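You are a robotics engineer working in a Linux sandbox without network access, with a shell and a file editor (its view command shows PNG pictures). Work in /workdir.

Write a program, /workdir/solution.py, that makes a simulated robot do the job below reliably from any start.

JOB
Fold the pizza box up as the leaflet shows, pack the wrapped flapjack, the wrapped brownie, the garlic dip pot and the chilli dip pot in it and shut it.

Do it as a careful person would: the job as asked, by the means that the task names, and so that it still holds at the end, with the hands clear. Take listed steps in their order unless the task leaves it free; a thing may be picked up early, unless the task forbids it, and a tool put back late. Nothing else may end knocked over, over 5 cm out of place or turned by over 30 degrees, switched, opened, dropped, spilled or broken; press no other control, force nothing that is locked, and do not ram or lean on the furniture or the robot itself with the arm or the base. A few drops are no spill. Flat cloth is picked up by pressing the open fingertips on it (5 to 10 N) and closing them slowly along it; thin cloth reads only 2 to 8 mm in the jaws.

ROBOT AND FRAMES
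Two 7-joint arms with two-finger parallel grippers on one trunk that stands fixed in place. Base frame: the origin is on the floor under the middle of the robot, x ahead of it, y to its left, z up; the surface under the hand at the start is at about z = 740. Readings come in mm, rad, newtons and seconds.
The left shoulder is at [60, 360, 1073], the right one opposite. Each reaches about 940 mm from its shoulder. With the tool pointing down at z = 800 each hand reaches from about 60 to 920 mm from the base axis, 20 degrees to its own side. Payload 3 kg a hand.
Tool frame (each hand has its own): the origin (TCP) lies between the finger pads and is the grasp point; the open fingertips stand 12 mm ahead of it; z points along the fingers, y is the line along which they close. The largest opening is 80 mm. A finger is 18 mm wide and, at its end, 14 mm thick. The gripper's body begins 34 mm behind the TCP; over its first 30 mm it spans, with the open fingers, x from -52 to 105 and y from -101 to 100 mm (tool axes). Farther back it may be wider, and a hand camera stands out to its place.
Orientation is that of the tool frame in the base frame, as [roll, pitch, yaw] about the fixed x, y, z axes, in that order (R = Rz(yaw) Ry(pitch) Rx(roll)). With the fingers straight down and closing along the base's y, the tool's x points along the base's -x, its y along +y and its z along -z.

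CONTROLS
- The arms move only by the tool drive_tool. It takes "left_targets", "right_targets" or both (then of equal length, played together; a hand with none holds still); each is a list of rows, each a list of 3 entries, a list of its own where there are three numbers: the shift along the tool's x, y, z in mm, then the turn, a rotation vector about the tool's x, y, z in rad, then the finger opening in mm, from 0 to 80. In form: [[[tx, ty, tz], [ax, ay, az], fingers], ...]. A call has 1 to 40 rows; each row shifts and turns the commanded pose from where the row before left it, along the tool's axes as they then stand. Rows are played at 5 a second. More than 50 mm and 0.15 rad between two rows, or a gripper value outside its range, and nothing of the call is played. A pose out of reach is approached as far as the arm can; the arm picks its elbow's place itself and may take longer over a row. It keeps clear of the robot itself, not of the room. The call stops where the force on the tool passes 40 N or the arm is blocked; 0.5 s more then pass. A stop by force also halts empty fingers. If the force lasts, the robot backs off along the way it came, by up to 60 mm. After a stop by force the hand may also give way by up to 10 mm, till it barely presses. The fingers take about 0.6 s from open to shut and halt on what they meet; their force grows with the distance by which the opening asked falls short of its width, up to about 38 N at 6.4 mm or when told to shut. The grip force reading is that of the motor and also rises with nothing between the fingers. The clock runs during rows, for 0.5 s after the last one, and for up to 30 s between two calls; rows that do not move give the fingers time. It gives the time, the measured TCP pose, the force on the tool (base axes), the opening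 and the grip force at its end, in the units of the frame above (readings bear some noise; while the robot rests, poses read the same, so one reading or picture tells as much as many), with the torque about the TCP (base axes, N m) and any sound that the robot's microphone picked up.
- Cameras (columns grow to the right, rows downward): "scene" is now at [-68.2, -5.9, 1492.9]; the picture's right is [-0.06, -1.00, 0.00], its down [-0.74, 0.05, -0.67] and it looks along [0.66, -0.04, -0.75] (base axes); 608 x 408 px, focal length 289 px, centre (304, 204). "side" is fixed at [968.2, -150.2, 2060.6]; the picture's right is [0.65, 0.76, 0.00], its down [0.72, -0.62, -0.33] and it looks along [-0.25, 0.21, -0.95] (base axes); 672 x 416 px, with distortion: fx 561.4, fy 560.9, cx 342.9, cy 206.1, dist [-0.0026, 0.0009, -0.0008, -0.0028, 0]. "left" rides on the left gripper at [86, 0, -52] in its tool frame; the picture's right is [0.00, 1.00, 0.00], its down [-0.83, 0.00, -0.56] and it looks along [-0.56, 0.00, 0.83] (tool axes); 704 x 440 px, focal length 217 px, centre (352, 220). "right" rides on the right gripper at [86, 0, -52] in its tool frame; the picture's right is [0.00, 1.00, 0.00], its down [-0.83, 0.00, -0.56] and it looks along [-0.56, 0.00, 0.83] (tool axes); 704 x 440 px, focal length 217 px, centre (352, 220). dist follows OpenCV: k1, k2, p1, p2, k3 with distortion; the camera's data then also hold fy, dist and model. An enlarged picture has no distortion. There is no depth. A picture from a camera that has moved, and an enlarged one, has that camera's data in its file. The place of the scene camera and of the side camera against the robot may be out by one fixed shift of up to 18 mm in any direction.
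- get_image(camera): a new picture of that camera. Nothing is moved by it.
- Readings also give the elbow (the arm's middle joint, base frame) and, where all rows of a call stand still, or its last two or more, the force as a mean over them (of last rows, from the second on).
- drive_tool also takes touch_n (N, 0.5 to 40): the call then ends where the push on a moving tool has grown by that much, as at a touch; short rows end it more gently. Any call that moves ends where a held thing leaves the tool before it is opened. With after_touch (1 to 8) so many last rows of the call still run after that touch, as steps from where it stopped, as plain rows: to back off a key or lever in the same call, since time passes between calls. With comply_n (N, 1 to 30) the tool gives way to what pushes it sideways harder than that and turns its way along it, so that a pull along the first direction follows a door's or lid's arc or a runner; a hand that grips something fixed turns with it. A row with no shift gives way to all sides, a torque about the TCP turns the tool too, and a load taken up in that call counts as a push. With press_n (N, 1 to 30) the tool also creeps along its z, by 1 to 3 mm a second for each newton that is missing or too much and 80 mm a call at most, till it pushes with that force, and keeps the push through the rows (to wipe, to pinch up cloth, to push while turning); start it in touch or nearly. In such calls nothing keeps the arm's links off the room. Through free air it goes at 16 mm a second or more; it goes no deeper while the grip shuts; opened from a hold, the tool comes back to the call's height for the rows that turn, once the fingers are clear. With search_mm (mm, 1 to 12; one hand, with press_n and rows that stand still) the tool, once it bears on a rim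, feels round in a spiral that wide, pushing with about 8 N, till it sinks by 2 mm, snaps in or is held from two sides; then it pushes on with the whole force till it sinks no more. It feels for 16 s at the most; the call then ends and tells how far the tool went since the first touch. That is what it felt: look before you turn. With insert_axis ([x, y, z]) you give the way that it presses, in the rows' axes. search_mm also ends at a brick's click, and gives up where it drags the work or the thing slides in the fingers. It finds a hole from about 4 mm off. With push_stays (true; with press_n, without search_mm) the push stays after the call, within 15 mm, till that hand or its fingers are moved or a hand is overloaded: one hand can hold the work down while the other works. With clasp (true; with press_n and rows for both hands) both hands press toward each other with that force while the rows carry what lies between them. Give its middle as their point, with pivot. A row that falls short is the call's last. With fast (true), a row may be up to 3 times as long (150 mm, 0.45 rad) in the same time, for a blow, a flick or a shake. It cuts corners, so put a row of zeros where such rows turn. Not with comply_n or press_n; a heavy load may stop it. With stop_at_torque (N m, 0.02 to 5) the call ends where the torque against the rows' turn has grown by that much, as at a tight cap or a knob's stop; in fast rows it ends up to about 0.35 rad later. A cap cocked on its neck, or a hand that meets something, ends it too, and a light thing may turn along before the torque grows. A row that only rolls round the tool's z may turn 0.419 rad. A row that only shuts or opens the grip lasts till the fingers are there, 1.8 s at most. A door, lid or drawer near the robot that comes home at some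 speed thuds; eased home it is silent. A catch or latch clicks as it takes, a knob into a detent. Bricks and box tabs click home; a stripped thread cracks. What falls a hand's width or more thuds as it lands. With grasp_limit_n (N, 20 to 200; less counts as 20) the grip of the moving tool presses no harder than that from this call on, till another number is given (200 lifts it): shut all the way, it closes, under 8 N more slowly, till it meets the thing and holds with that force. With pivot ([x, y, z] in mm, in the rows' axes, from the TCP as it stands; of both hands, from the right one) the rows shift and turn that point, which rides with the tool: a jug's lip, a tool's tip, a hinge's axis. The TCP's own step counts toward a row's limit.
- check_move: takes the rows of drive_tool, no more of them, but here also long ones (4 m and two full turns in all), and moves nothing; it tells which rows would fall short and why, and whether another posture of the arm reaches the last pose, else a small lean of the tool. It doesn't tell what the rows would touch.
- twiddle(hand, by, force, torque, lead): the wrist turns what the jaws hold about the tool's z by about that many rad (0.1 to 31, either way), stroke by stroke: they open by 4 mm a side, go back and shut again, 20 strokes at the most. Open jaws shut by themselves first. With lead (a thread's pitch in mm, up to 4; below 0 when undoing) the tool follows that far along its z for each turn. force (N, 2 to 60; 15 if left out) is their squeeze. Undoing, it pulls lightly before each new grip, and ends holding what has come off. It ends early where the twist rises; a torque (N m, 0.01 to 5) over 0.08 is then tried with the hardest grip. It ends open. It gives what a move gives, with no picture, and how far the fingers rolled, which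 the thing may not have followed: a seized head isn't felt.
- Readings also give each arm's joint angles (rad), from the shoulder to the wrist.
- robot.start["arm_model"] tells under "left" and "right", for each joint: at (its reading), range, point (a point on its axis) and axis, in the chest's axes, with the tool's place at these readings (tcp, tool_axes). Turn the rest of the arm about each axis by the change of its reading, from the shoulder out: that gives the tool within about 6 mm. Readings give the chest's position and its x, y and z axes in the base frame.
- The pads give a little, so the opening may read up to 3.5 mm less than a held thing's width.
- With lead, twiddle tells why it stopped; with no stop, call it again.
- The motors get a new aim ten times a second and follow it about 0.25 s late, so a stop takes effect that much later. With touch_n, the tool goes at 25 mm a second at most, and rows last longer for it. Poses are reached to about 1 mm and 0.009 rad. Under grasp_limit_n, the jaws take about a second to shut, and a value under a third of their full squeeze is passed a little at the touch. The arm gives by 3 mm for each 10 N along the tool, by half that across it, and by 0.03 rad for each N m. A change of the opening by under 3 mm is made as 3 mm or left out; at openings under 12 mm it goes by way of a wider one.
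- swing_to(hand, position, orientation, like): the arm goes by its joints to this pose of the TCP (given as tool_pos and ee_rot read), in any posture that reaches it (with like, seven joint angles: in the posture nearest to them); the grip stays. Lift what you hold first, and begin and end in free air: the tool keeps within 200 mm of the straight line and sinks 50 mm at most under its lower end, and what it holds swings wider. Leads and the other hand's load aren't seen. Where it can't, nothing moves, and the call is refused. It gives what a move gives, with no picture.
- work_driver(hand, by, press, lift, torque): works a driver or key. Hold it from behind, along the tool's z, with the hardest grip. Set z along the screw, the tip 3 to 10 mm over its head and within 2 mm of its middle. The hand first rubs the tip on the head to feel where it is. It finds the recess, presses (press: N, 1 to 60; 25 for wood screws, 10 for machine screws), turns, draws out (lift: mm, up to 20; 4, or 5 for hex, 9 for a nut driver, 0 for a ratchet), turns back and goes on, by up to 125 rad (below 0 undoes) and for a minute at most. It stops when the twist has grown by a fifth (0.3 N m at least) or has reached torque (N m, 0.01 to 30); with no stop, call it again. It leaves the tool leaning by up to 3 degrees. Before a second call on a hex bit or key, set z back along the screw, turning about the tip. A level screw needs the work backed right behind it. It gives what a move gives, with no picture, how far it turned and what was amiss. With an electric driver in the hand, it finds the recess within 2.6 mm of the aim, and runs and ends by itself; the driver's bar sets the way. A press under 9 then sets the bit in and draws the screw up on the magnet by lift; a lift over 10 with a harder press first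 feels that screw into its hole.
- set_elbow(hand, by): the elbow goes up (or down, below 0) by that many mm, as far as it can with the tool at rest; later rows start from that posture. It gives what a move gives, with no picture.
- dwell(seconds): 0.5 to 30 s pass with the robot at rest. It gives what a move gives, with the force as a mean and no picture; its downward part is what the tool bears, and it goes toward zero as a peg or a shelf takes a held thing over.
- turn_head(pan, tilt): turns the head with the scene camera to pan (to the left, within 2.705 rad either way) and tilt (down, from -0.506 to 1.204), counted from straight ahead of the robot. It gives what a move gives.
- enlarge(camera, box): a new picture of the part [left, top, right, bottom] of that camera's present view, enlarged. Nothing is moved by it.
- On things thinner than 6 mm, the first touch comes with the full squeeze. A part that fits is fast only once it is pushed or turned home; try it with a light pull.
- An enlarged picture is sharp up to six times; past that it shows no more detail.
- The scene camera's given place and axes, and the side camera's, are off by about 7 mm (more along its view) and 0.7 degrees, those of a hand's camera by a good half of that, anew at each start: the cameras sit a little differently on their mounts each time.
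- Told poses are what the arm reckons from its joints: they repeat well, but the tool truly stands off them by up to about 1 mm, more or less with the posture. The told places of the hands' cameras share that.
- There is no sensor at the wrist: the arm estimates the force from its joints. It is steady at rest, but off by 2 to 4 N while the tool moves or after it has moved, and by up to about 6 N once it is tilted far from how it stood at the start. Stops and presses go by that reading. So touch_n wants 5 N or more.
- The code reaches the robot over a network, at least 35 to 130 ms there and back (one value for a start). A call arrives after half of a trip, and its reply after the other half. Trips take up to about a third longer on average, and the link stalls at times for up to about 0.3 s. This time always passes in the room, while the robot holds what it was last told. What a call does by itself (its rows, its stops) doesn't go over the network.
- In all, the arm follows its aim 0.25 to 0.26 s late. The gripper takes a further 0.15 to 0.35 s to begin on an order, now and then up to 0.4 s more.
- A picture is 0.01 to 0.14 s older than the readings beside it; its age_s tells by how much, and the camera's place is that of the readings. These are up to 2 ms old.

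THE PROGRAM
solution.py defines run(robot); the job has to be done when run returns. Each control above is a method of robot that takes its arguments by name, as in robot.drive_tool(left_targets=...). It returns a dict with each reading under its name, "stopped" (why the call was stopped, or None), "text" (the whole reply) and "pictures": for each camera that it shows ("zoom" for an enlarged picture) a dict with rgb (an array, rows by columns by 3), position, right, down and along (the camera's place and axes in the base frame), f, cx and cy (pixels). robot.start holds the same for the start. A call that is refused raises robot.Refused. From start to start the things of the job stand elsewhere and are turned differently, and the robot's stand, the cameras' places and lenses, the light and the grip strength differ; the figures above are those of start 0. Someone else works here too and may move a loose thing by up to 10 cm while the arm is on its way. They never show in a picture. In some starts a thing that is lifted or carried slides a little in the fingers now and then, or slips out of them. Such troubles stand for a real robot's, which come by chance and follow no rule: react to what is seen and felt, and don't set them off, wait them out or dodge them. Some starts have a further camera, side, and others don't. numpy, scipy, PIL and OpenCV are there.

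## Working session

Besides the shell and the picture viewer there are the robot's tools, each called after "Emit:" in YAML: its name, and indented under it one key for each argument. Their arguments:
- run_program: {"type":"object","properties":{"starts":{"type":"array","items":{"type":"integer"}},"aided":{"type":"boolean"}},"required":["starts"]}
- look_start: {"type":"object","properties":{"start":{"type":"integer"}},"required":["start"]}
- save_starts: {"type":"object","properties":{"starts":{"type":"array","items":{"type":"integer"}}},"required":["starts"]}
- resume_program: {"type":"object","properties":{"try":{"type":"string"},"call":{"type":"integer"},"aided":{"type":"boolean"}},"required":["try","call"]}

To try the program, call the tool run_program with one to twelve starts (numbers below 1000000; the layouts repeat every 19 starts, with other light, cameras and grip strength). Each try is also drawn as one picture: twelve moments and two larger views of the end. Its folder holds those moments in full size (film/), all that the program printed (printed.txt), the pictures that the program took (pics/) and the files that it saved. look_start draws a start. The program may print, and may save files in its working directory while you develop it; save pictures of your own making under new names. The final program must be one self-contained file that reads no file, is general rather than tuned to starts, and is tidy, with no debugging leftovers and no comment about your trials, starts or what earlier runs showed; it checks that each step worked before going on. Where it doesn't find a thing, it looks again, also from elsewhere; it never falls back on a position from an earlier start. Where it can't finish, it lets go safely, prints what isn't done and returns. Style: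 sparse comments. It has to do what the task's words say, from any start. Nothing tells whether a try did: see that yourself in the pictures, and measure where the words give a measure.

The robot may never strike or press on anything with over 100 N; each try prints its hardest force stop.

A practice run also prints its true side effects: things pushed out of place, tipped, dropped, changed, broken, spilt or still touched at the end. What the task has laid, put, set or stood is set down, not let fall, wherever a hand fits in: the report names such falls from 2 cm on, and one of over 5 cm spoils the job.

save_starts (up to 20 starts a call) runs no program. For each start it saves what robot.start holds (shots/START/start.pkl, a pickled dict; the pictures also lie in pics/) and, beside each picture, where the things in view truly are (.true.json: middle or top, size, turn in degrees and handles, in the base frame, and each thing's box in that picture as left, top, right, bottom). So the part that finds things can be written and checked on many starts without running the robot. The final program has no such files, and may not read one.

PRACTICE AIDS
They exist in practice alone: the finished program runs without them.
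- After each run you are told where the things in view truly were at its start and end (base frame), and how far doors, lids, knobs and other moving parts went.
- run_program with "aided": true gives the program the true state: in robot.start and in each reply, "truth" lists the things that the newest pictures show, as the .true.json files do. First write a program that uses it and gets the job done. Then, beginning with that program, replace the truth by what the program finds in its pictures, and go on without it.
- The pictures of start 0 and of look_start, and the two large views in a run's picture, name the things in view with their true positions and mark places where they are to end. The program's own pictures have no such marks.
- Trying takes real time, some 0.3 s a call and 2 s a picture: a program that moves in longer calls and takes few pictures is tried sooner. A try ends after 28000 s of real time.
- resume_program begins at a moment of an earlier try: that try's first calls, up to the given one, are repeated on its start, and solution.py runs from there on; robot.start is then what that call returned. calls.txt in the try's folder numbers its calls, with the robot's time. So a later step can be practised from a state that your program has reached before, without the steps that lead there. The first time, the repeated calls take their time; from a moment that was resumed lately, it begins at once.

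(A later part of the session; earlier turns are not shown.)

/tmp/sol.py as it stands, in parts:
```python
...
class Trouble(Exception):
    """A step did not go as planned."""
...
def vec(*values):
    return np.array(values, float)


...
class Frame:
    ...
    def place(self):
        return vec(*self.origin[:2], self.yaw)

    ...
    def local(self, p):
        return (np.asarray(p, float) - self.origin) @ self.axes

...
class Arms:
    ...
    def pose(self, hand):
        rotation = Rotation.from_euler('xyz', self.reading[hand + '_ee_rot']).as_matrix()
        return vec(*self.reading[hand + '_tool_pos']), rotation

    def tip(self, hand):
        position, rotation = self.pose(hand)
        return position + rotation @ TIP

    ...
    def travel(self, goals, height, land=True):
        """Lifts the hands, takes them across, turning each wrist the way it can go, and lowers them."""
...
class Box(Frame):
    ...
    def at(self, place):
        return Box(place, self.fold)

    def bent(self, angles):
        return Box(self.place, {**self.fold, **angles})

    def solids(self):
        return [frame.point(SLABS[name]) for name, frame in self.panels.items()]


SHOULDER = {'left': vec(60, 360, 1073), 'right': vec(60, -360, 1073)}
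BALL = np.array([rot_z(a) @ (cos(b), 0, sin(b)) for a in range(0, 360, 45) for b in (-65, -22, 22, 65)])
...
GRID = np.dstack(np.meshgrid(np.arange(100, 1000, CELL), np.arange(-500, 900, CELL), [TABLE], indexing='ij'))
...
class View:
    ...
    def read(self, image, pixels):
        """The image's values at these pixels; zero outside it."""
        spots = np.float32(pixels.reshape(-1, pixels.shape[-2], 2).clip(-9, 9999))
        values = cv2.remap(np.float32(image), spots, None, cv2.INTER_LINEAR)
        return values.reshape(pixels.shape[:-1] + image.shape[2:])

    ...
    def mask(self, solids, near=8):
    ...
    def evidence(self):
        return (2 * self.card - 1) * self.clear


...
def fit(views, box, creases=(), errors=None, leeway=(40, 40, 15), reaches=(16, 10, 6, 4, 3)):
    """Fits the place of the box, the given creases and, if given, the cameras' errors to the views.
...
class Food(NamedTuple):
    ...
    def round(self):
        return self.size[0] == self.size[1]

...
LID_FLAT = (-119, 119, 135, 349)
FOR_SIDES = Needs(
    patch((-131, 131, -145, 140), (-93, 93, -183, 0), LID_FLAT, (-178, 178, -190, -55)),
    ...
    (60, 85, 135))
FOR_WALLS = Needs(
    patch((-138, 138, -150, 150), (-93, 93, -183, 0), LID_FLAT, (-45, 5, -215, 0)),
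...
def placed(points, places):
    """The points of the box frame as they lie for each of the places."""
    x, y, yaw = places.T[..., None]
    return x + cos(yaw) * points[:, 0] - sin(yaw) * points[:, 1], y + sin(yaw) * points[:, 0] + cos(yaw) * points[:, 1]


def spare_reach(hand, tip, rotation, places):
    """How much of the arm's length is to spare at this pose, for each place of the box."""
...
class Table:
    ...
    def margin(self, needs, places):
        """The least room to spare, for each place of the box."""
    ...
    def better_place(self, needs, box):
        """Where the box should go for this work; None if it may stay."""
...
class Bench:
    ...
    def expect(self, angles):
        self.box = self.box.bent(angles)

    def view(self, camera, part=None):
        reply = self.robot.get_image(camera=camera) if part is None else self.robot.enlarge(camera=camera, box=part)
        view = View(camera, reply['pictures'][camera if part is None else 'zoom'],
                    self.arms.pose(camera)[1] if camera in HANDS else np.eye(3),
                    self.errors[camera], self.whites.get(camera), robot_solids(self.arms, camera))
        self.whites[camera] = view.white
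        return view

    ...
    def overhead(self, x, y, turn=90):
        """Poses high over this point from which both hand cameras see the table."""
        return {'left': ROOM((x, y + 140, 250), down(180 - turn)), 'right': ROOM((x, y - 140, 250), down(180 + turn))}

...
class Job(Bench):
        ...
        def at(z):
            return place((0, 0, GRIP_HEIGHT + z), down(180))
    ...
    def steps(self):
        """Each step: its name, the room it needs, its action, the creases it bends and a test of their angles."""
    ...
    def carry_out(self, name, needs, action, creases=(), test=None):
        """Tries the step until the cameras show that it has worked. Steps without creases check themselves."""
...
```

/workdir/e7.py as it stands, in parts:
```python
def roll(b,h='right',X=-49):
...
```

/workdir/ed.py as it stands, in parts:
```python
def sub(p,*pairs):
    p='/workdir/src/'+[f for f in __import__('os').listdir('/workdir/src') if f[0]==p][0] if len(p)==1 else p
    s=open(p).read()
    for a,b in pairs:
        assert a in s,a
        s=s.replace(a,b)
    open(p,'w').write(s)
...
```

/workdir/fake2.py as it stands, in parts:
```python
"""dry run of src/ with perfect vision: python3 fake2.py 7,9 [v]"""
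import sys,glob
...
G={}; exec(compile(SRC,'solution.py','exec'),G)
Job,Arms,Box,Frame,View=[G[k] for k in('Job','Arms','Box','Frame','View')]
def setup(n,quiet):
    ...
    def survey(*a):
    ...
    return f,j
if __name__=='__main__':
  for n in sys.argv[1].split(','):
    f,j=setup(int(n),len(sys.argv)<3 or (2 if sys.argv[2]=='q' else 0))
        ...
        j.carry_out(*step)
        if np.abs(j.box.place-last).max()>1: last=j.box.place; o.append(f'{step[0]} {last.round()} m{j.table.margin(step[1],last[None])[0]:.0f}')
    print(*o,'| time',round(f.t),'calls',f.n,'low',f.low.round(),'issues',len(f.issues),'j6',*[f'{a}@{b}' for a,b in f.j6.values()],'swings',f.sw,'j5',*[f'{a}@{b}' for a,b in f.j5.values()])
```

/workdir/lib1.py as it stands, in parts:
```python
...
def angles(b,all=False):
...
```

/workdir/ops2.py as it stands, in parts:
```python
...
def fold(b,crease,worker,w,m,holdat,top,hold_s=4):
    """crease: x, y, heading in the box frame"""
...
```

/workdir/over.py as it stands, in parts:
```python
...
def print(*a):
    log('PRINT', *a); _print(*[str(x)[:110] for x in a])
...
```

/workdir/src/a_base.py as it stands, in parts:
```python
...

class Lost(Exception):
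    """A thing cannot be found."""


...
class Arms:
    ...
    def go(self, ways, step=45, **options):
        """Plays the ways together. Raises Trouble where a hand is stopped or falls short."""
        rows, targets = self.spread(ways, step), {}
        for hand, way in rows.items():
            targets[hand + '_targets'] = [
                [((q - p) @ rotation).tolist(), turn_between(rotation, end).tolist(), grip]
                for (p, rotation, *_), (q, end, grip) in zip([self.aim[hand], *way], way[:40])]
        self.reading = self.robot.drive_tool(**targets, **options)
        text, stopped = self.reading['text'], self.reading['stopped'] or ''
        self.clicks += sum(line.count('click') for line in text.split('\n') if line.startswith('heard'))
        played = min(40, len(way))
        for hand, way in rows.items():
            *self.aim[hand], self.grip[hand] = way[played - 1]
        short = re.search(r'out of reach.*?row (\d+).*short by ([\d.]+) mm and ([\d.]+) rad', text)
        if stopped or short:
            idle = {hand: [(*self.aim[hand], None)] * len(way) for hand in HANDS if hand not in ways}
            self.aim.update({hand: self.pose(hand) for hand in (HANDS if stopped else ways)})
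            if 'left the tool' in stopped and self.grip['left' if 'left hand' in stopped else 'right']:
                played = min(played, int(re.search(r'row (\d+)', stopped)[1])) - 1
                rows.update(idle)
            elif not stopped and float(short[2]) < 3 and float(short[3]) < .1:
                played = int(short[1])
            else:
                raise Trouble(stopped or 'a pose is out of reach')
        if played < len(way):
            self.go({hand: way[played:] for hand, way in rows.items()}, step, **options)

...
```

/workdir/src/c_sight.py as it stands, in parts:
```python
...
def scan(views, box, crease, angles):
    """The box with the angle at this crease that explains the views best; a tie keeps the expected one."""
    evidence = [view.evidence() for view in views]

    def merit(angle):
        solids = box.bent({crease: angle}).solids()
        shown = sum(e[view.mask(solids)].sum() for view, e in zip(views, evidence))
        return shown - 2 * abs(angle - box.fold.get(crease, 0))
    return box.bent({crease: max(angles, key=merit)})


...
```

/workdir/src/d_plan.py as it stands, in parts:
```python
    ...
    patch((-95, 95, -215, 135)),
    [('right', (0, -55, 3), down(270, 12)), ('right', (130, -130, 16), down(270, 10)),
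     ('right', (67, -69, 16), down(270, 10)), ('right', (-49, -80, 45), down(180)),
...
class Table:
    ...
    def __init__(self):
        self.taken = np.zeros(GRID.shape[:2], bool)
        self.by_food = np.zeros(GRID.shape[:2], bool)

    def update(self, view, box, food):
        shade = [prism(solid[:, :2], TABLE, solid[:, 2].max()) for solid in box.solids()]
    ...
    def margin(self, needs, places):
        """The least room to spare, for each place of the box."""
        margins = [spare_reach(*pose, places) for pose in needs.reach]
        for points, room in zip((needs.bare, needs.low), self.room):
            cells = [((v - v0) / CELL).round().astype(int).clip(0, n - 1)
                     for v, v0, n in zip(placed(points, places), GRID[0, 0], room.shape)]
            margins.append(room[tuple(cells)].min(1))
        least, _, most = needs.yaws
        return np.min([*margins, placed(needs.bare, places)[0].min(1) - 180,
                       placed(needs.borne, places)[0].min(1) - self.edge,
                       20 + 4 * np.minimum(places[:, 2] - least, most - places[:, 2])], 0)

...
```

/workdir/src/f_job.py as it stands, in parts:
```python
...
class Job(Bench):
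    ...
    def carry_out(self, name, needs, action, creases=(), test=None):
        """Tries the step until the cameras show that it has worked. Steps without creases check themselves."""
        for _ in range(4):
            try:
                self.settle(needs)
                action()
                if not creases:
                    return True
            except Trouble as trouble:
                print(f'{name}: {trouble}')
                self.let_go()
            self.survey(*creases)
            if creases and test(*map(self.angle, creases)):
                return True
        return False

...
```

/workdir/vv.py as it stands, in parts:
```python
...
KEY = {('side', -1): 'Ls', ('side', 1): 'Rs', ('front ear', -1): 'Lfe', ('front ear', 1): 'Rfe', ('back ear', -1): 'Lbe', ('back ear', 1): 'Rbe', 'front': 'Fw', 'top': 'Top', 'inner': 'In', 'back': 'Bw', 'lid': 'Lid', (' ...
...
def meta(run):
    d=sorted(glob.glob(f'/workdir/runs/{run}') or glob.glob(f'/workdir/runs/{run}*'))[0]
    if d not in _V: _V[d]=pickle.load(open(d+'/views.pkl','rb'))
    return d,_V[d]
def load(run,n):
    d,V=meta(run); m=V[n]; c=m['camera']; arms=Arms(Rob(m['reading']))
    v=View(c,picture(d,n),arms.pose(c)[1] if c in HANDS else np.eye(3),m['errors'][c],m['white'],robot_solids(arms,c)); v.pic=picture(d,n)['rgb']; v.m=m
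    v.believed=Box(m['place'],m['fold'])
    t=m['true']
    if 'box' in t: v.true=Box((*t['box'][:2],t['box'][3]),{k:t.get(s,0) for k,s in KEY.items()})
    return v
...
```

```bash
cd /workdir; cat > y2.py <<'E'
"""needs' reach poses against the real waypoints, per layout"""
import sys; sys.argv=['x']
exec(open('fake2.py').read().split("if __name__=='__main__':\n  for n")[0])
np.set_printoptions(precision=0,suppress=True,linewidth=200)
down=G['down']; placed=G['placed']; norm=np.linalg.norm
def sr(hand,tip,rotation,places):
    wrist = tip - 219 * rotation[:, 2]
    x, y = placed(np.array([wrist, tip]), places)
    arm = np.c_[x[:, 0], y[:, 0], np.full(len(x), 740 + wrist[2])] - G['SHOULDER'][hand]
    axis = np.c_[np.diff(x), np.diff(y), np.full(len(x), tip[2] - wrist[2])] / 219
    s=np.hypot((arm * axis).sum(1), norm(np.cross(arm, axis), axis=1) - 88)
    return 712-s if not os.environ.get('INNER') else s-260
f,j=setup(7,True); W=[]
go=Arms.go
def rec(a,ways,*r,**k):
    fr=sys._getframe(1); names=[]
    while fr: names.append(fr.f_code.co_name); fr=fr.f_back
    if not {'survey','settle','let_go','track','<lambda>'}&set(names):
        for h,way in ways.items():
            if names[0]=='travel': way=way[3:]
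            for p,R,_ in way:
                if p is not None and R is not None and j.box.local(p+R@G['TIP'])[2]<225 and np.abs(j.box.local(p)[:2]).max()<420 and not('wing' in cur and h=='right'): W.append((cur,h,j.box.local(p+R@G['TIP']),j.box.axes.T@R,names[0]))
    return go(a,ways,*r,**k)
Arms.go=rec
needs={}
for step in j.steps():
    cur=step[0]; needs[cur]=step[1]
    if 'ears' in cur: j.expect({(cur[:-4],s):-42 for s in (1,-1)})
    if 'packed' in cur or 'count' in cur: continue
    j.carry_out(*step)
Arms.go=go
for n in range(19):
    f,j=setup(n,True); o=[]
    for key in ('FOR_SIDES','FOR_WALLS','FOR_LID'):
        N=G[key]; least,best,most=N.yaws
        places=np.mgrid[400:700:10,0:380:10,least:most+1:5].reshape(3,-1).T.astype(float)
        m=j.table.margin(N,places); goal=j.table.better_place(N,j.box)
        if goal is not None: j.box=j.box.at(goal)
        ok=(m>min(10,m.max()-6))&(np.abs(places-j.box.place)<(25,25,11)).all(1)
        P=np.vstack([places[ok],j.box.place])
        ws=[w for w in W if needs[w[0]] is N]
        M=np.array([sr(w[1],w[2],w[3],P) for w in ws]); i,k=np.unravel_index(M.argmin(),M.shape)
        o.append(f'{j.box.place} m{m.max():.0f} here {M[:,-1].min():.0f} near {M.min():.0f}'+(f' <{ws[i][0]} {ws[i][1][0]}{ws[i][2]}>' if M.min()<3 else ''))
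    print(n,' | '.join(o).replace('.','').replace('  ',' '))
E
python3 y2.py 2>&1 | grep -v '^!!' | tail -40
```

```text
0 [590 190 85] m40 here 32 near 7 | [560 190 -5] m39 here 40 near -14 <front ears in r[144 -96 16]> | [470 90  0] m26 here 242 near 165
1 [550 250 90] m20 here 15 near 6 | [540 230 -5] m20 here 34 near 4 | [440 110  5] m51 here 271 near 212
2 [630 80 85] m71 here 51 near 24 | [640 120 -5] m38 here 5 near -17 <front ears in r[144 -96 16]> | [510 40  5] m40 here 174 near 137
3 [570 140 90] m40 here 61 near 12 | [550 120 -10] m36 here 100 near 41 | [490 60  5] m60 here 202 near 169
4 [560 250 85] m22 here 22 near 6 | [570 210  0] m32 here 5 near -17 <front ears in r[144 -96 16]> | [440 110  5] m49 here 271 near 212
5 [570 220 85] m32 here 32 near 6 | [530 230 -10] m25 here 59 near 4 | [420 150  0] m21 here 267 near 183
6 [590 190 85] m40 here 32 near 7 | [540 190 -10] m22 here 73 near 43 | [430 120  0] m37 here 278 near 180
7 [560 210 90] m31 here 31 near 7 | [530 180 -10] m22 here 87 near 32 | [440 110  5] m50 here 271 near 212
8 [570 240 75] m21 here 41 near 14 | [540 220 -10] m31 here 57 near -4 <front ears in r[144 -96 16]> | [440 110  5] m48 here 271 near 212
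9 [560 280 80] m11 here 12 near 10 | [520 320 -10] m30 here 10 near -15 <front ears in r[144 -96 16]> | [400 190  5] m-2 here 258 near 215
10 [580 190 85] m47 here 41 near 7 | [580 170  0] m40 here 18 near -17 <front ears in r[144 -96 16]> | [480 70  5] m59 here 216 near 183
11 [560 160 90] m31 here 59 near 20 | [530 130 -10] m24 here 113 near 58 | [470 80  5] m60 here 230 near 197
12 [560 250 85] m20 here 22 near 6 | [570 220  0] m29 here -1 near -20 <front ears in r[144 -96 16]> | [440 110  5] m50 here 271 near 212
13 [550 250 90] m20 here 15 near 6 | [540 220 -10] m28 here 57 near -4 <front ears in r[144 -96 16]> | [400 140  0] m40 here 288 near 194
14 [580 200 85] m41 here 35 near 7 | [580 170 -5] m39 here 34 near -15 <front ears in r[144 -96 16]> | [480 70  5] m53 here 216 near 183
15 [580 150 95] m36 here 34 near 7 | [580 110 10] m31 here 16 near -10 <front ears in r[144 -96 16]> | [510 40  5] m60 here 174 near 137
16 [560 210 90] m31 here 31 near 9 | [550 180 -5] m24 here 54 near 14 | [460 90  5] m52 here 244 near 206
17 [590 200 80] m53 here 41 near 8 | [570 210 -5] m42 here 21 near -17 <front ears in r[144 -96 16]> | [450 100  5] m44 here 257 near 209
18 [570 170 100] m21 here 18 near 10 | [540 150 -10] m26 here 94 near 63 | [470 80  5] m60 here 230 near 197
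```

```bash
cd /workdir; cat > y3.py <<'E'
from vv import *
import re
INV={v:k for k,v in KEY.items()}
out=[]
for d in sorted(sum([glob.glob(f'runs/{r}_*') for r in sys.argv[2:]],[])):
    run=d[5:]
    try: _,V=meta(run)
    except Exception: continue
    last=0
    for l in open(d+'/log.txt'):
        m=re.match(r'\s*== survey @(\d+)',l)
        if not m: continue
        n=int(m[1]); ns=[k for k in V if last<k<=n and 'survey' in V[k]['where'] and V[k]['camera']!='scene'][:4]; last=n
        cs=re.findall(r' (\w+) (-?\d+)/(-?[\d.]+)',l)
        if not cs or len(ns)<4: continue
        try: vs=[load(run,k) for k in ns]
        except Exception as e: print(run,e); continue
        box=fit(vs,vs[0].believed)[0]; ev=[v.evidence() for v in vs]
        for s,got,true in cs:
            c=INV[s]; A=np.arange(-60 if 'ear' in c[0] else 0,131,4)
            curve=[sum(e[v.mask(sol)].sum() for v,e in zip(vs,ev)) for sol in (box.bent({c:a}).solids() for a in A)]
            out.append((run,n,s,box.fold.get(c,0),float(true),float(got),A,np.array(curve)))
            box=box.bent({c:float(true)})
pickle.dump(out,open(sys.argv[1],'wb'))
E
(timeout 560 python3 y3.py /tmp/s1.pkl 074 097 070 > /tmp/o1 2>&1 & timeout 560 python3 y3.py /tmp/s2.pkl 087 072 071 > /tmp/o2 2>&1; wait); tail -3 /tmp/o1 /tmp/o2; ls -la /tmp/s?.pkl
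```

```text
-rw-r--r-- 1 agent agent 145336 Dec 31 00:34 /tmp/s1.pkl
-rw-r--r-- 1 agent agent 294212 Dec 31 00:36 /tmp/s2.pkltail: option used in invalid context -- 3
```

```bash
cd /workdir; cat /tmp/o1 /tmp/o2 | head -5; cat > y4.py <<'E'
import pickle,numpy as np,collections
D=pickle.load(open('/tmp/s1.pkl','rb'))+pickle.load(open('/tmp/s2.pkl','rb')); print(len(D))
rules={'2':lambda c:2,'ptp/1000':lambda c:max(2,np.ptp(c)/1000),'ptp/600':lambda c:max(2,np.ptp(c)/600),'ptp/400':lambda c:max(2,np.ptp(c)/400),'ptp/250':lambda c:max(2,np.ptp(c)/250)}
for name,k in rules.items():
    E=collections.defaultdict(list); bad=[]
    for run,n,s,exp,true,got,A,c in D:
        a=A[np.argmax(c-k(c)*abs(A-exp))]; E[s].append(a-true)
        if abs(a-true)>12: bad.append(f'{run[:3]}.{run[9:]}@{n} {s} exp{exp:.0f} true{true:.0f} got{a}')
    print(name,{s:(int(min(e)),int(max(e))) for s,e in E.items()},'\n   ',len(bad),bad[:12])
print('ptp',{s:(int(min(np.ptp(d[7]) for d in D if d[2]==s)),int(np.median([np.ptp(d[7]) for d in D if d[2]==s]))) for s in E})
# what if the step had done nothing: expectation far from the truth
for name,k in rules.items():
    bad=collections.Counter(); tot=collections.Counter()
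    for run,n,s,exp,true,got,A,c in D:
        for off in (25,50,-25):
            if A[0]<=true+off<=A[-1]:
                a=A[np.argmax(c-k(c)*abs(A-true-off))]; tot[s]+=1; bad[s]+=abs(a-true)>14
    print(name,{s:f'{bad[s]}/{tot[s]}' for s in tot})
E
python3 y4.py
```

```text
815
2 {'Rs': (-10, 7), 'Ls': (-9, 7), 'Rbe': (-3, 10), 'Lbe': (-5, 2), 'Rfe': (-2, 9), 'Lfe': (-4, 4), 'Fw': (-1, 10), 'Bw': (-55, 5), 'Rw': (-7, 4), 'Lw': (-1, 6), 'Fl': (-8, 64), 'Lid': (-3, 2)} 
    10 ['074.47@323 Fl exp64 true64 got76', '097.104@346 Fl exp64 true64 got76', '097.123@336 Fl exp64 true63 got124', '097.123@347 Fl exp127 true63 got128', '097.123@358 Fl exp130 true63 got128', '097.123@370 Fl exp131 true63 got128', '097.9@272 Bw exp32 true88 got32', '071.18@432 Bw exp87 true52 got16', '071.28@315 Bw exp32 true86 got32', '087.118@353 Fl exp64 true63 got76']
ptp/1000 {'Rs': (-10, 6), 'Ls': (-9, 6), 'Rbe': (-3, 10), 'Lbe': (-5, 2), 'Rfe': (-2, 9), 'Lfe': (-4, 4), 'Fw': (-1, 10), 'Bw': (-55, 1), 'Rw': (-7, 4), 'Lw': (-1, 6), 'Fl': (-8, 64), 'Lid': (-3, 0)} 
    6 ['097.123@347 Fl exp127 true63 got128', '097.123@358 Fl exp130 true63 got128', '097.123@370 Fl exp131 true63 got128', '097.9@272 Bw exp32 true88 got32', '071.18@432 Bw exp87 true52 got16', '071.28@315 Bw exp32 true86 got32']
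ptp/600 {'Rs': (-6, 6), 'Ls': (-5, 5), 'Rbe': (-3, 10), 'Lbe': (-5, 2), 'Rfe': (-2, 8), 'Lfe': (-4, 4), 'Fw': (0, 10), 'Bw': (-55, 1), 'Rw': (-7, 4), 'Lw': (-1, 6), 'Fl': (-8, 64), 'Lid': (-3, 0)} 
    6 ['097.123@347 Fl exp127 true63 got128', '097.123@358 Fl exp130 true63 got128', '097.123@370 Fl exp131 true63 got128', '097.9@272 Bw exp32 true88 got32', '071.18@432 Bw exp87 true52 got16', '071.28@315 Bw exp32 true86 got32']
ptp/400 {'Rs': (-6, 6), 'Ls': (-5, 5), 'Rbe': (-3, 6), 'Lbe': (-5, 2), 'Rfe': (-2, 7), 'Lfe': (-4, 4), 'Fw': (-2, 10), 'Bw': (-55, 1), 'Rw': (-7, 4), 'Lw': (-1, 6), 'Fl': (-8, 64), 'Lid': (-3, 0)} 
    6 ['097.123@347 Fl exp127 true63 got128', '097.123@358 Fl exp130 true63 got128', '097.123@370 Fl exp131 true63 got128', '097.9@272 Bw exp32 true88 got32', '071.18@432 Bw exp87 true52 got16', '071.28@315 Bw exp32 true86 got32']
ptp/250 {'Rs': (-6, 6), 'Ls': (-5, 5), 'Rbe': (-3, 5), 'Lbe': (-5, 2), 'Rfe': (-2, 5), 'Lfe': (-4, 4), 'Fw': (-2, 10), 'Bw': (-55, 1), 'Rw': (-7, 4), 'Lw': (-1, 6), 'Fl': (0, 64), 'Lid': (-2, 1)} 
    6 ['097.123@347 Fl exp127 true63 got128', '097.123@358 Fl exp130 true63 got128', '097.123@370 Fl exp131 true63 got128', '097.9@272 Bw exp32 true88 got32', '071.18@432 Bw exp87 true52 got16', '071.28@315 Bw exp32 true86 got32']
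ptp {'Rs': (8044, 10578), 'Ls': (7260, 9871), 'Rbe': (1343, 1456), 'Lbe': (594, 715), 'Rfe': (1156, 1513), 'Lfe': (931, 1452), 'Fw': (5371, 9663), 'Bw': (17136, 51699), 'Rw': (8597, 9764), 'Lw': (4805, 5826), 'Fl': (6545, 7903), 'Lid': (32290, 40478)}
2 {'Rs': '0/216', 'Ls': '0/188', 'Rbe': '88/94', 'Lbe': '94/94', 'Rfe': '43/100', 'Lfe': '92/104', 'Fw': '2/327', 'Bw': '7/231', 'Rw': '30/95', 'Lw': '0/88', 'Fl': '32/141', 'Lid': '8/98'}
ptp/1000 {'Rs': '2/216', 'Ls': '0/188', 'Rbe': '88/94', 'Lbe': '94/94', 'Rfe': '43/100', 'Lfe': '92/104', 'Fw': '5/327', 'Bw': '7/231', 'Rw': '34/95', 'Lw': '0/88', 'Fl': '48/141', 'Lid': '43/98'}
ptp/600 {'Rs': '6/216', 'Ls': '2/188', 'Rbe': '88/94', 'Lbe': '94/94', 'Rfe': '73/100', 'Lfe': '92/104', 'Fw': '10/327', 'Bw': '25/231', 'Rw': '38/95', 'Lw': '0/88', 'Fl': '59/141', 'Lid': '43/98'}
ptp/400 {'Rs': '12/216', 'Ls': '2/188', 'Rbe': '90/94', 'Lbe': '94/94', 'Rfe': '90/100', 'Lfe': '92/104', 'Fw': '26/327', 'Bw': '50/231', 'Rw': '43/95', 'Lw': '0/88', 'Fl': '73/141', 'Lid': '43/98'}
ptp/250 {'Rs': '30/216', 'Ls': '16/188', 'Rbe': '94/94', 'Lbe': '94/94', 'Rfe': '92/100', 'Lfe': '92/104', 'Fw': '68/327', 'Bw': '50/231', 'Rw': '48/95', 'Lw': '0/88', 'Fl': '91/141', 'Lid': '43/98'}
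```

```bash
cd /workdir; cat ed.py; python3 - <<'E'
from ed import *
sub('c',('''    evidence = [view.evidence() for view in views]

    def merit(angle):
        solids = box.bent({crease: angle}).solids()
        shown = sum(e[view.mask(solids)].sum() for view, e in zip(views, evidence))
        return shown - 2 * abs(angle - box.fold.get(crease, 0))
    return box.bent({crease: max(angles, key=merit)})
''','''    evidence = [view.evidence() for view in views]
    shown = vec(*[sum(e[view.mask(solids)].sum() for view, e in zip(views, evidence))
                  for solids in (box.bent({crease: angle}).solids() for angle in angles)])
    merit = shown - max(2, np.ptp(shown) / 1000) * abs(vec(*angles) - box.fold.get(crease, 0))
    return box.bent({crease: angles[merit.argmax()]})
'''))
sub('d',("('right', (130, -130, 16), down(270, 10))","('right', (144, -96, 16), down(270, 10))"),
('''        self.by_food = np.zeros(GRID.shape[:2], bool)
''','''        self.by_food = np.zeros(GRID.shape[:2], bool)
        self.reserve = 0  # of reach; it grows when an arm falls short
'''),
("margins = [spare_reach(*pose, places) for pose in needs.reach]","margins = [spare_reach(*pose, places) - self.reserve for pose in needs.reach]"))
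sub('a',('''class Lost(Exception):''','''class OutOfReach(Trouble):
    """An arm fell short of a pose."""


class Lost(Exception):'''),
("raise Trouble(stopped or 'a pose is out of reach')","raise Trouble(stopped) if stopped else OutOfReach('a pose is out of reach')"))
sub('f',('''                print(f'{name}: {trouble}')
''','''                print(f'{name}: {trouble}')
                self.table.reserve += 12 * isinstance(trouble, OutOfReach)
'''),
('''        """Tries the step until the cameras show that it has worked. Steps without creases check themselves."""
''','''        """Tries the step until the cameras show that it has worked. Steps without creases check themselves."""
        self.table.reserve = 0
'''))
E
python3 y2.py 2>&1 | grep -v '^!!' | tail -40; sed -n 1,200p fake.py
```

```text
def sub(p,*pairs):
    p='/workdir/src/'+[f for f in __import__('os').listdir('/workdir/src') if f[0]==p][0] if len(p)==1 else p
    s=open(p).read()
    for a,b in pairs:
        assert a in s,a
        s=s.replace(a,b)
    open(p,'w').write(s)
def between(p,a,b,new):
    p='/workdir/src/'+[f for f in __import__('os').listdir('/workdir/src') if f[0]==p][0] if len(p)==1 else p
    s=open(p).read(); i=s.index(a); j=s.index(b,i) if b else len(s); open(p,'w').write(s[:i]+new+s[j:])
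0 [590 190 85] m40 here 32 near 7 | [560 190 -5] m39 here 40 near 10 | [470 90  0] m26 here 242 near 165
1 [550 250 90] m20 here 15 near 6 | [540 230 -5] m20 here 34 near 16 | [440 110  5] m51 here 271 near 212
2 [630 80 85] m71 here 51 near 24 | [570 130 -10] m38 here 78 near 24 | [500 50  5] m40 here 188 near 151
3 [570 140 90] m40 here 61 near 12 | [550 120 -10] m36 here 100 near 41 | [490 60  5] m60 here 202 near 169
4 [560 250 85] m22 here 22 near 6 | [540 210 -10] m31 here 62 near 13 | [440 110  5] m49 here 271 near 212
5 [570 220 85] m32 here 32 near 6 | [530 230 -10] m25 here 59 near 20 | [420 150  0] m21 here 267 near 183
6 [590 190 85] m40 here 32 near 7 | [540 190 -10] m22 here 73 near 43 | [430 120  0] m37 here 278 near 180
7 [560 210 90] m31 here 31 near 7 | [530 180 -10] m22 here 87 near 32 | [440 110  5] m50 here 271 near 212
8 [570 240 75] m21 here 41 near 14 | [540 220 -10] m31 here 57 near 12 | [440 110  5] m48 here 271 near 212
9 [560 280 80] m11 here 12 near 10 | [510 310 -10] m24 here 24 near 10 | [400 190  5] m-2 here 258 near 215
10 [580 190 85] m47 here 41 near 7 | [570 170 -5] m40 here 42 near 10 | [470 80  5] m59 here 230 near 197
11 [560 160 90] m31 here 59 near 20 | [530 130 -10] m24 here 113 near 58 | [470 80  5] m60 here 230 near 197
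12 [560 250 85] m20 here 22 near 6 | [550 220 -5] m28 here 32 near 10 | [440 110  5] m50 here 271 near 212
13 [550 250 90] m20 here 15 near 6 | [540 220 -10] m28 here 57 near 12 | [400 140  0] m40 here 288 near 194
14 [580 200 85] m41 here 35 near 7 | [570 170 -5] m39 here 42 near 10 | [470 80  5] m53 here 230 near 197
15 [580 150 95] m36 here 34 near 7 | [570 120  5] m28 here 35 near 11 | [500 50  5] m60 here 188 near 151
16 [560 210 90] m31 here 31 near 9 | [550 180 -5] m24 here 54 near 14 | [460 90  5] m52 here 244 near 206
17 [590 200 80] m53 here 41 near 8 | [560 200 -5] m40 here 35 near 10 | [450 100  5] m44 here 257 near 209
18 [570 170 100] m21 here 18 near 10 | [540 150 -10] m26 here 94 near 63 | [470 80  5] m60 here 230 near 197
"""kinematic dry run of solution.py: reach, joint margins, hand-hand and hand-table clearance"""
import sys,pickle,json,glob,os,copy
exec(open('lib0.py').read()); exec(open('kin.py').read())
from scipy.spatial import cKDTree
def boxpts(lo,hi,d=8):
    ax=[np.linspace(l,h,max(2,int((h-l)/d)+1)) for l,h in zip(lo,hi)]
    G=np.stack(np.meshgrid(*ax,indexing='ij'),-1); m=np.zeros(G.shape[:3],bool)
    m[[0,-1]]=True;m[:,[0,-1]]=True;m[:,:,[0,-1]]=True
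    return G[m]
def cyl(c,a,r,l0,l1,d=10):
    a=unit(a);u=unit(np.cross(a,[.3,.5,.8]));v=np.cross(a,u);o=[]
    for l in np.linspace(l0,l1,int(abs(l1-l0)/d)+2):
        for t in np.linspace(0,6.283,int(6.283*r/d),endpoint=False): o.append(c+a*l+r*(u*np.cos(t)+v*np.sin(t)))
    return A(o)
BODY=np.vstack([boxpts((-20,-101,-44),(20,100,-34)),boxpts((-27,-103,-105),(27,100,-44)),boxpts((-52,-15,-76),(-30,15,-38)),
   boxpts((-14,-15,-14),(14,15,14),5)@Ry(-34).T+A([92,0,-62]),boxpts((30,-6,-92),(85,6,-66)),cyl(A([0,0,0.]),[0,0,1],44,-105,-160)])
def fingers(g):
    o=[]
    for z,th,w in ((12,14,8.7),(6,14.5,9),(0,15.5,9),(-6,17,9),(-13,19,9.5),(-20,22,10),(-27,24,10.5),(-34,26,10.5)):
        for s in(1,-1):
            for y in np.linspace(0,th,4):
                for x in(-w,0,w):o.append([x,s*(g/2+y),z])
    return A(o)
def armpts(arm,q):
    p,R,P,X=arm.fk(q);z=R[:,2];w=P[5];t=p-207*z;e=P[3];f=X[4]*np.sign(X[4]@(w-e));y=-X[5] if arm.h=='left' else X[5]
    o=[(t+z*l,46) for l in(-45,-20,5,30,55)]+[(w+(t-w)*.5,50)]+[(w+y*l,50) for l in(-5,25,55,82)]
    o+=[(w+y*85-f*l,36) for l in(40,75,110,145)]+[(w+y*50-f*180,45)]+[(w-f*l,58) for l in(215,250,290,330)]
    return o+[(e+X[3]*l,62) for l in(-60,0,60)]
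class Fake:
    class Refused(Exception): pass
    def __init__(s,n,quiet=False):
        s.start=pickle.load(open(f'shots/{n}/start.pkl','rb'));T={}
        for f in glob.glob(f'shots/{n}/pics/*.true.json'):
            for t in json.load(open(f))['things']: T[t['name']]=t
        s.start['truth']=list(T.values()); s.t=0; s.n=0; s.sw=0; s.quiet=quiet; s.issues=[]
        s.arm={h:Arm(s.start,h) for h in('left','right')}; s.q={h:A(s.start[h+'_joint angles']) for h in s.arm}
        for h,v in zip(s.arm,os.environ.get('SW','0,0').split(',')): s.q[h]=s.arm[h].swivel(s.q[h],float(v))
        s.low=np.full(4,999.); s.j6={h:(9,0) for h in s.arm}; s.j5={h:(0,0) for h in s.arm}
        s.cmd={h:s.arm[h].fk(s.q[h])[:2] for h in s.arm}; s.g={h:80 for h in s.arm}
    def reply(s,**k):
        r={'stopped':None,'text':'heard: click, click','t':round(s.t,1),'pictures':{},'truth':[dict(t,now=50) if 'now' in t else t for t in s.start['truth']]}
        for h in s.arm:
            p,R=s.cmd[h]; r[h+'_tool_pos']=p.tolist(); r[h+'_ee_rot']=Rot.from_matrix(R).as_euler('xyz').tolist(); r[h+'_ft_force']=[0,0,0]; r[h+'_opening']=s.g[h]; r[h+'_joint angles']=s.q[h].tolist(); r[h+'_finger_force']=0; r[h+'_ft_torque']=[0,0,0]
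        r.update(k); return r
    def clear(s):
        H={};S={}
        for h in s.arm:
            p,R=s.cmd[h]; H[h]=np.vstack([BODY,fingers(s.g[h])])@R.T+p; S[h]=armpts(s.arm[h],s.q[h])
        K={h:cKDTree(H[h]) for h in H}
        hh=K['left'].query(H['right'],distance_upper_bound=150)[0].min()
        ha=min(K[a].query(c)[0]-r for a,b in(('left','right'),('right','left')) for c,r in S[b])
        aa=min(np.linalg.norm(c-d)-r-u for c,r in S['left'] for d,u in S['right'])
        tb=min(min(H[h][:len(BODY),2].min(),min(c[2]-r for c,r in S[h])) for h in H)-740
        return A([min(hh,150),ha,aa,tb])
    def drive_tool(s,left_targets=None,right_targets=None,**kw):
        rows={h:v for h,v in(('left',left_targets),('right',right_targets)) if v}; n=len(list(rows.values())[0]); s.n+=1
        assert 1<=n<=40
        we={h:0 for h in rows};wm={h:(9,0) for h in rows};c=np.full(4,999.)
        for i in range(n):
            for h in rows:
                d,a,g=rows[h][i]; p,R=s.cmd[h]; assert np.linalg.norm(d)<=50 and np.linalg.norm(a)<=(.419 if abs(a[0])+abs(a[1])+np.linalg.norm(d)<1e-9 else .15) and 0<=g<=80
                s.cmd[h]=(p+R@A(d),R@rv(a)); s.g[h]=g
                s.q[h],e,m=s.arm[h].ik(*s.cmd[h],s.q[h],12); we[h]=max(we[h],e); q=s.q[h]; s.j6[h]=min(s.j6[h],(round(q[5],2),s.n)); s.j5[h]=max(s.j5[h],(round(abs(q[4]),1),s.n))
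                wm[h]=min(wm[h],(m,1+np.argmin(np.minimum(q-s.arm[h].lo,s.arm[h].hi-q))))
            if i%2==0 or i==n-1: c=np.minimum(c,s.clear())
        s.t+=n*.2+.6; s.low=np.minimum(s.low,c)
        bad=max(we.values())>2 or c[0]<15 or c[1]<14 or c[2]<6 or c[3]<4 or min(m[0] for m in wm.values())<.02
        f=sys._getframe(1); ls=[]
        while f and f.f_code.co_filename=='solution.py': ls.append(f'{f.f_code.co_name}:{f.f_lineno}'); f=f.f_back
        msg=f"{'!!' if bad else '  '} call {s.n} {'<'.join(ls[1:4])} "+' '.join(f"{h[0]}: err {we[h]:.0f} j{wm[h][1]} {wm[h][0]:.2f}" for h in rows)+f' hh,ha,aa,table {c.round(0)}'
        if bad: s.issues.append(msg)
        if (bad and s.quiet<2) or not s.quiet: sys.stdout.write(msg+'\n')
        return s.reply()
    def swing_to(s,hand,position,orientation,like=None):
        s.n+=1; s.t+=3; s.sw+=1; s.cmd[hand]=(A(position),Rot.from_euler('xyz',orientation).as_matrix()); s.q[hand],e,m=s.arm[hand].ik(*s.cmd[hand],A(like),40); assert e<2; return s.reply()
    def dwell(s,seconds): s.t+=seconds; return s.reply()
    def turn_head(s,**k): return s.reply()
    def get_image(s,camera): return s.reply(pictures={camera:s.start['pictures'][camera]})
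    def enlarge(s,camera,box): return s.reply(pictures={'zoom':s.start['pictures'][camera]})
if __name__=='__main__':
    src=open('solution.py').read(); os.makedirs('/tmp/fk',exist_ok=True)
    for n in sys.argv[1].split(','):
        os.chdir('/workdir'); f=Fake(int(n),quiet=len(sys.argv)<3); os.chdir('/tmp/fk'); G={'FAKE':True}; exec(compile(src,'solution.py','exec'),G); G['run'](f); print(n,'time',round(f.t),'calls',f.n,'low',f.low.round(),'issues',len(f.issues))
```

```bash
cd /workdir; cat > y5.py <<'E'
"""dry runs on randomly shifted layouts"""
import sys; seeds=range(int(sys.argv[1]),int(sys.argv[2])); sys.argv=['x']
exec(open('fake2.py').read().split("if __name__=='__main__':\n  for n")[0])
import re
for seed in seeds:
    rg=np.random.default_rng(seed); n=seed%19; f,j=setup(n,2)
    dx,dy=rg.integers(-12,13),rg.integers(-20,21)
    j.table.room=[np.roll(r,(dx,dy),(0,1)) for r in j.table.room]; j.table.edge=np.clip(j.table.edge+rg.integers(-30,31),200,360)
    j.box=j.box.at(j.box.place+(4*dx,4*dy,rg.integers(-25,26)))
    j.food={k:Frame(v.origin+(4*dx,4*dy,0),v.axes) for k,v in j.food.items()}
    for x,turn in ((480,0),(600,175),(540,90)): j.arms.travel(j.overhead(x,140,turn),200)
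    last=j.box.place; o=[f'{seed}/{n}: {last.round()}']; I=[]
    for step in j.steps():
        k=len(f.issues); j.carry_out(*step)
        if np.abs(j.box.place-last).max()>1: last=j.box.place; o.append(f'{last.round()} m{j.table.margin(step[1],last[None])[0]:.0f}')
        if len(f.issues)>k: I.append(f'     {step[0]} x{len(f.issues)-k}: '+re.sub(r'!! call \d+|hh,ha,aa,table|<carry_out:\d+','',f.issues[k]))
    print(re.sub(r'\.([] ])',r'\1',re.sub(' +',' ',' '.join(o))),*[re.sub(r'\.([] ])',r'\1',re.sub(' +',' ',i)) for i in I[:4]],sep='\n',flush=True)
E
(timeout 570 python3 y5.py 0 30 > /tmp/o1 2>&1 & timeout 570 python3 y5.py 30 60 > /tmp/o2 2>&1; wait); cat /tmp/o1 /tmp/o2 | cut -c1-190
```

```text
0/0: [712 214 -18] [570 220 85] m33 [560 220 -10] m38 [470 100 0] m21
1/1: [598 187 52] [550 250 90] m20 [510 220 -15] m20 [440 110 5] m36
2/2: [707 42 -7] [664 40 77] m50 [560 90 -5] m36 [510 40 5] m36
3/3: [665 48 33] [610 30 85] m36 [560 50 0] m37 [520 20 5] m41
4/4: [620 222 -8] [574 220 73] m16 [530 270 -10] m33 [400 160 5] m22
5/5: [642 265 50] [560 260 85] m15 [520 290 -10] m26 [400 150 -5] m30
6/6: [642 166 75] [590 190 85] m35 [530 200 -10] m22 [430 130 -5] m33
7/7: [649 223 110] [590 200 80] m35 [550 200 -10] m28 [440 110 5] m34
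8/8: [610 172 96] [560 220 90] m30 [550 190 -10] m35 [450 100 5] m37
wrapped brownie packed: it lay too near a wall
wrapped brownie packed: it lay too near a wall
wrapped brownie packed: it lay too near a wall
wrapped brownie packed: it lay too near a wall
garlic dip pot packed: it lay too near a wall
garlic dip pot packed: it lay too near a wall
garlic dip pot packed: it lay too near a wall
garlic dip pot packed: it lay too near a wall
food counted: it lay too near a wall
food counted: it lay too near a wall
food counted: it lay too near a wall
food counted: it lay too near a wall
9/9: [650 339 -10] [530 320 85] m-7 [490 360 -15] m20 [500 60 5] m-16
 right side eased x6: travel:199<approach:807<slide:859 l: err 0 j4 0.66 r: err 0 j2 0.53 [110 22 2 121]
 front wall eased x1: tip_over:1053<ease_front:1058 l: err 0 j4 0.69 [83 54 1 28]
 back wall up x3: lead:850<carry:868<settle:838 l: err 0 j4 0.39 [ 42 -41 15 62]
10/10: [696 265 -20] [560 220 90] m28 [560 220 -10] m35 [440 110 5] m36
11/11: [587 92 -11] [560 70 65] m16 [520 70 -10] m20 [480 0 5] m39
 back wall up x1: tip_over:1053<raise_back:1131 l: err 4 j2 0.00 [150 243 219 71]
 wrapped flapjack packed x2: travel:199 l: err 0 j4 0.31 r: err 40 j4 0.00 [150 463 438 131]
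 wrapped brownie packed x2: travel:199 l: err 0 j4 0.31 r: err 51 j4 0.00 [150 473 452 131]
 garlic dip pot packed x2: travel:199 l: err 0 j4 0.31 r: err 45 j4 0.00 [150 469 450 131]
12/12: [585 203 38] [570 220 85] m29 [560 180 -5] m34 [460 90 5] m37
13/13: [610 251 78] [560 250 85] m22 [520 290 -10] m29 [400 170 5] m14
14/14: [585 269 121] [560 240 85] m23 [540 220 -10] m34 [430 120 0] m32
15/15: [666 136 22] [580 190 85] m39 [550 150 -10] m36 [470 80 5] m37
16/16: [578 173 4] [562 216 83] m21 [550 190 -5] m25 [450 100 5] m37
17/17: [655 273 108] [580 200 85] m35 [550 230 -10] m39 [410 130 0] m37
18/18: [633 150 39] [570 170 90] m32 [550 130 -10] m38 [480 70 5] m37
19/0: [684 178 16] [590 180 85] m37 [570 180 -10] m35 [470 90 0] m32
20/1: [642 151 27] [570 190 85] m33 [560 180 -5] m36 [460 90 5] m37
21/2: [655 130 8] [610 130 85] m36 [600 170 -10] m33 [480 80 0] m32
22/3: [661 96 31] [600 90 85] m40 [560 100 0] m34 [500 50 5] m36
23/4: [548 182 -2] [540 270 90] m11 [500 250 -15] m17 [400 140 0] m37
24/5: [614 185 29] [560 210 90] m31 [530 210 -10] m20 [440 130 -5] m26
25/6: [646 102 58] [610 130 85] m41 [540 130 -5] m21 [480 70 5] m37
26/7: [641 203 76] [580 200 80] m36 [550 180 -10] m28 [450 100 5] m37
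27/8: [542 232 62] [540 270 90] m8 [530 270 -5] m12 [400 150 0] m33
28/9: [674 335 21] [530 320 85] m-7 [490 360 -15] m20 [400 220 -10] m-16
 front wall eased x1: tip_over:1053<ease_front:1058 l: err 0 j4 0.69 [83 56 5 27]
29/10: [712 117 -5] [628 114 78] m44 [570 80 10] m35 [510 40 5] m36
30/11: [583 108 -15] [560 90 60] m18 [500 80 -15] m19 [460 60 5] m36
 wrapped flapjack packed x2: travel:199 l: err 0 j4 0.34 r: err 35 j4 0.00 [150 514 463 131]
 wrapped brownie packed x2: travel:199 l: err 0 j4 0.34 r: err 46 j4 0.00 [150 521 468 131]
 garlic dip pot packed x2: travel:199 l: err 0 j4 0.34 r: err 38 j4 0.00 [150 517 462 131]
 chilli dip pot packed x3: travel:199 l: err 0 j4 0.34 r: err 6 j4 0.00 [150 504 439 131]
31/12: [577 311 -7] [560 270 80] m17 [530 270 -10] m33 [400 150 -5] m37
32/13: [606 135 64] [580 150 80] m34 [570 170 -5] m32 [460 90 5] m37
33/14: [657 205 131] [610 160 85] m36 [580 160 -5] m39 [480 70 5] m37
34/15: [578 24 25] [580 60 110] m33 [540 30 10] m32 [420 40 0] m28
 wrapped flapjack packed x2: travel:199 l: err 0 j4 0.33 r: err 0 j4 0.01 [150 533 512 131]
 wrapped brownie packed x3: travel:199 l: err 0 j4 0.33 r: err 0 j4 0.01 [150 529 506 131]
 lid shut x6: approach:809<lower_lid:1332<shut_lid:1359 l: err 0 j4 0.32 r: err 268 j1 0.00 [150 363 395 46]
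35/16: [534 133 6] [550 160 90] m12 [510 130 -15] m20 [460 90 5] m37
36/17: [619 165 120] [580 200 85] m37 [560 170 -5] m36 [470 80 5] m37
37/18: [557 198 36] [560 160 65] m16 [510 140 -15] m19 [460 90 5] m37
38/0: [652 186 -19] [580 190 85] m40 [550 190 -10] m32 [460 100 0] m28
39/1: [650 187 31] [570 190 85] m33 [560 200 -5] m35 [450 100 5] m37
40/2: [683 118 13] [630 120 85] m38 [550 160 -10] m38 [470 80 5] m37
41/3: [649 192 60] [590 180 85] m39 [560 200 -5] m35 [450 100 0] m35
42/4: [556 194 -12] [540 280 90] m6 [520 260 -10] m20 [400 150 0] m33
43/5: [626 237 11] [560 230 90] m24 [530 250 -10] m26 [410 160 0] m17
44/6: [662 98 71] [630 120 85] m35 [540 130 -5] m21 [480 70 5] m37
45/7: [649 215 91] [590 190 80] m35 [560 190 -5] m26 [440 110 5] m36
46/8: [590 268 49] [560 270 80] m17 [530 270 -10] m32 [400 160 5] m22
wrapped brownie packed: it lay too near a wall
wrapped brownie packed: it lay too near a wall
wrapped brownie packed: it lay too near a wall
wrapped brownie packed: it lay too near a wall
garlic dip pot packed: it lay too near a wall
garlic dip pot packed: it lay too near a wall
garlic dip pot packed: it lay too near a wall
garlic dip pot packed: it lay too near a wall
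food counted: it lay too near a wall
food counted: it lay too near a wall
food counted: it lay too near a wall
food counted: it lay too near a wall
47/9: [618 319 14] [540 320 80] m-6 [490 350 -15] m20 [470 30 5] m-16
 back wall up x3: lead:850<carry:868<settle:838 l: err 0 j4 0.42 [ 42 -41 7 62]
48/10: [632 169 0] [580 210 80] m37 [540 150 -10] m32 [470 80 5] m37
49/11: [579 128 -6] [540 120 90] m11 [530 100 -15] m16 [460 60 5] m36
 back wall up x1: tip_over:1053<raise_back:1131 l: err 0 j2 0.02 [150 240 237 71]
 wrapped flapjack packed x2: travel:199 l: err 0 j4 0.34 r: err 23 j4 0.00 [150 512 456 131]
 wrapped brownie packed x2: travel:199 l: err 0 j4 0.34 r: err 29 j4 0.00 [150 504 449 131]
 garlic dip pot packed x13: travel:199 l: err 0 j4 0.34 r: err 7 j4 0.00 [150 494 433 131]
50/12: [601 291 32] [570 240 80] m27 [540 250 -10] m38 [420 130 0] m36
51/13: [558 263 50] [560 290 75] m11 [520 290 -10] m28 [400 180 0] m8
52/14: [669 233 132] [590 190 85] m37 [570 180 -5] m37 [470 80 5] m37
53/15: [646 24 17] [590 90 90] m36 [530 40 -5] m36 [510 30 5] m35
 back wall up x1: tip_over:1053<raise_back:1131 l: err 0 j2 0.01 [150 248 251 71]
54/16: [554 117 9] [550 160 90] m21 [510 130 -15] m20 [460 90 5] m37
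55/17: [679 273 144] [580 220 80] m36 [560 230 -10] m35 [440 120 0] m29
56/18: [581 202 3] [570 160 70] m14 [530 190 -10] m22 [440 110 5] m36
57/0: [632 222 -8] [580 220 70] m13 [540 220 -10] m30 [470 120 0] m11
58/1: [602 155 48] [560 220 90] m24 [540 200 -5] m17 [440 110 5] m36
59/2: [703 98 20] [650 80 85] m37 [570 140 -10] m38 [490 60 0] m35
```

```bash
cd /workdir; cat > y6.py <<'E'
"""feasibility of the lid stage over places"""
import sys; yaws=[int(a) for a in sys.argv[1:]]; sys.argv=['x']
exec(open('fake2.py').read().split("if __name__=='__main__':\n  for n")[0])
f,j=setup(7,2); steps=j.steps()
for x,turn in ((480,0),(600,175),(540,90)): j.arms.travel(j.overhead(x,140,turn),200)
for s in steps[:9]: j.carry_out(*s)
q0=dict(f.q); c0=dict(f.cmd); a0=dict(j.arms.aim); fold=dict(j.box.fold); j.settle=lambda n:None
for yaw in yaws:
  print('yaw',yaw)
  for y in (0,30,60,90,130,200,260):
    o=[]
    for x in (400,440,480,520):
        f.q=dict(q0); f.cmd=dict(c0); j.arms.aim=dict(a0); j.box=Box((x,y,yaw),fold); j.survey(); t=''
        for s,c in zip([s for s in steps[9:] if 'packed' not in s[0] and 'count' not in s[0]],'BRLFS'):
            k=len(f.issues); j.carry_out(*s); t+=c if len(f.issues)>k else '.'
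        P=j.box.place[None]
        o.append(f"{t} {min(G['spare_reach'](*p,P)[0] for p in G['FOR_LID'].reach):4.0f} {G['spare_reach']('right',np.array((-60,-190,80.)),G['down'](270,20),P)[0]:4.0f}")
    print(f'{y:4}',*o,sep=' | ',flush=True)
E
(timeout 575 python3 y6.py -10 25 > /tmp/o1 2>&1 & timeout 575 python3 y6.py 5 45 > /tmp/o2 2>&1; wait); cat /tmp/o1 /tmp/o2 | cut -c1-190
```

```text
yaw -10
   0 | ....S   71  -76 | .....  110  -42 | .....   89   -6 | .....   57   31
  30 | .....   77  -61 | .....  100  -29 | .....   70    6 | .....   39   41
  60 | ....S   85  -45 | .....   80  -14 | .....   51   19 | .....   21   54
  90 | .....   86  -26 | .....   59    3 | .....   31   35 | .....    1   68
 130 | .....   56    1 | .....   30   28 | .....    3   58 | .R...  -25   89
 200 | .....    2   54 | .R...  -22   78 | .RLF.  -48  104 | .R...  -75  132
 260 | .RLF.  -47  102 | .R...  -69  124 | .R...  -94  148 | .RLF. -119  174
yaw 25
Traceback (most recent call last):
  File "/workdir/y6.py", line 15, in <module>
    k=len(f.issues); j.carry_out(*s); t+=c if len(f.issues)>k else '.'
                     ~~~~~~~~~~~^^^^
  File "solution.py", line 1402, in carry_out
    def clear_blank(self):
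            ^^^^^^^^^^^^^^
  File "<string>", line 19, in survey
  File "solution.py", line 211, in untwist
    def press(self, hands, newtons):
    ^^^^^^^^^^^^^^^^^^^^^^^^^^^^^^^^
  File "<string>", line 75, in swing_to
AssertionError
yaw 5
   0 | B....  -38  -25 | B....    1   12 | B....   40   50 | B....   53   89
  30 | B....  -30  -15 | B....    8   21 | B....   46   59 | .....   34   96
  60 | B....  -20   -2 | B....   17   33 | .....   44   69 | .....   15  106
  90 | .....   -6   13 | .....   29   46 | .....   23   81 | .....   -5  117
 130 | .....   15   35 | .....   21   67 | .....   -5  100 | .R...  -33  135
 200 | .....  -11   81 | .R...  -34  109 | .RLF.  -58  140 | .R...  -84  171
 260 | .RLF.  -60  124 | .R...  -82  150 | .R... -105  178 | .R... -130  208
yaw 45
Traceback (most recent call last):
  File "/workdir/y6.py", line 15, in <module>
    k=len(f.issues); j.carry_out(*s); t+=c if len(f.issues)>k else '.'
                     ~~~~~~~~~~~^^^^
  File "solution.py", line 1402, in carry_out
    def clear_blank(self):
            ^^^^^^^^^^^^^^
  File "<string>", line 19, in survey
  File "solution.py", line 211, in untwist
    def press(self, hands, newtons):
    ^^^^^^^^^^^^^^^^^^^^^^^^^^^^^^^^
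  File "<string>", line 75, in swing_to
AssertionError
```

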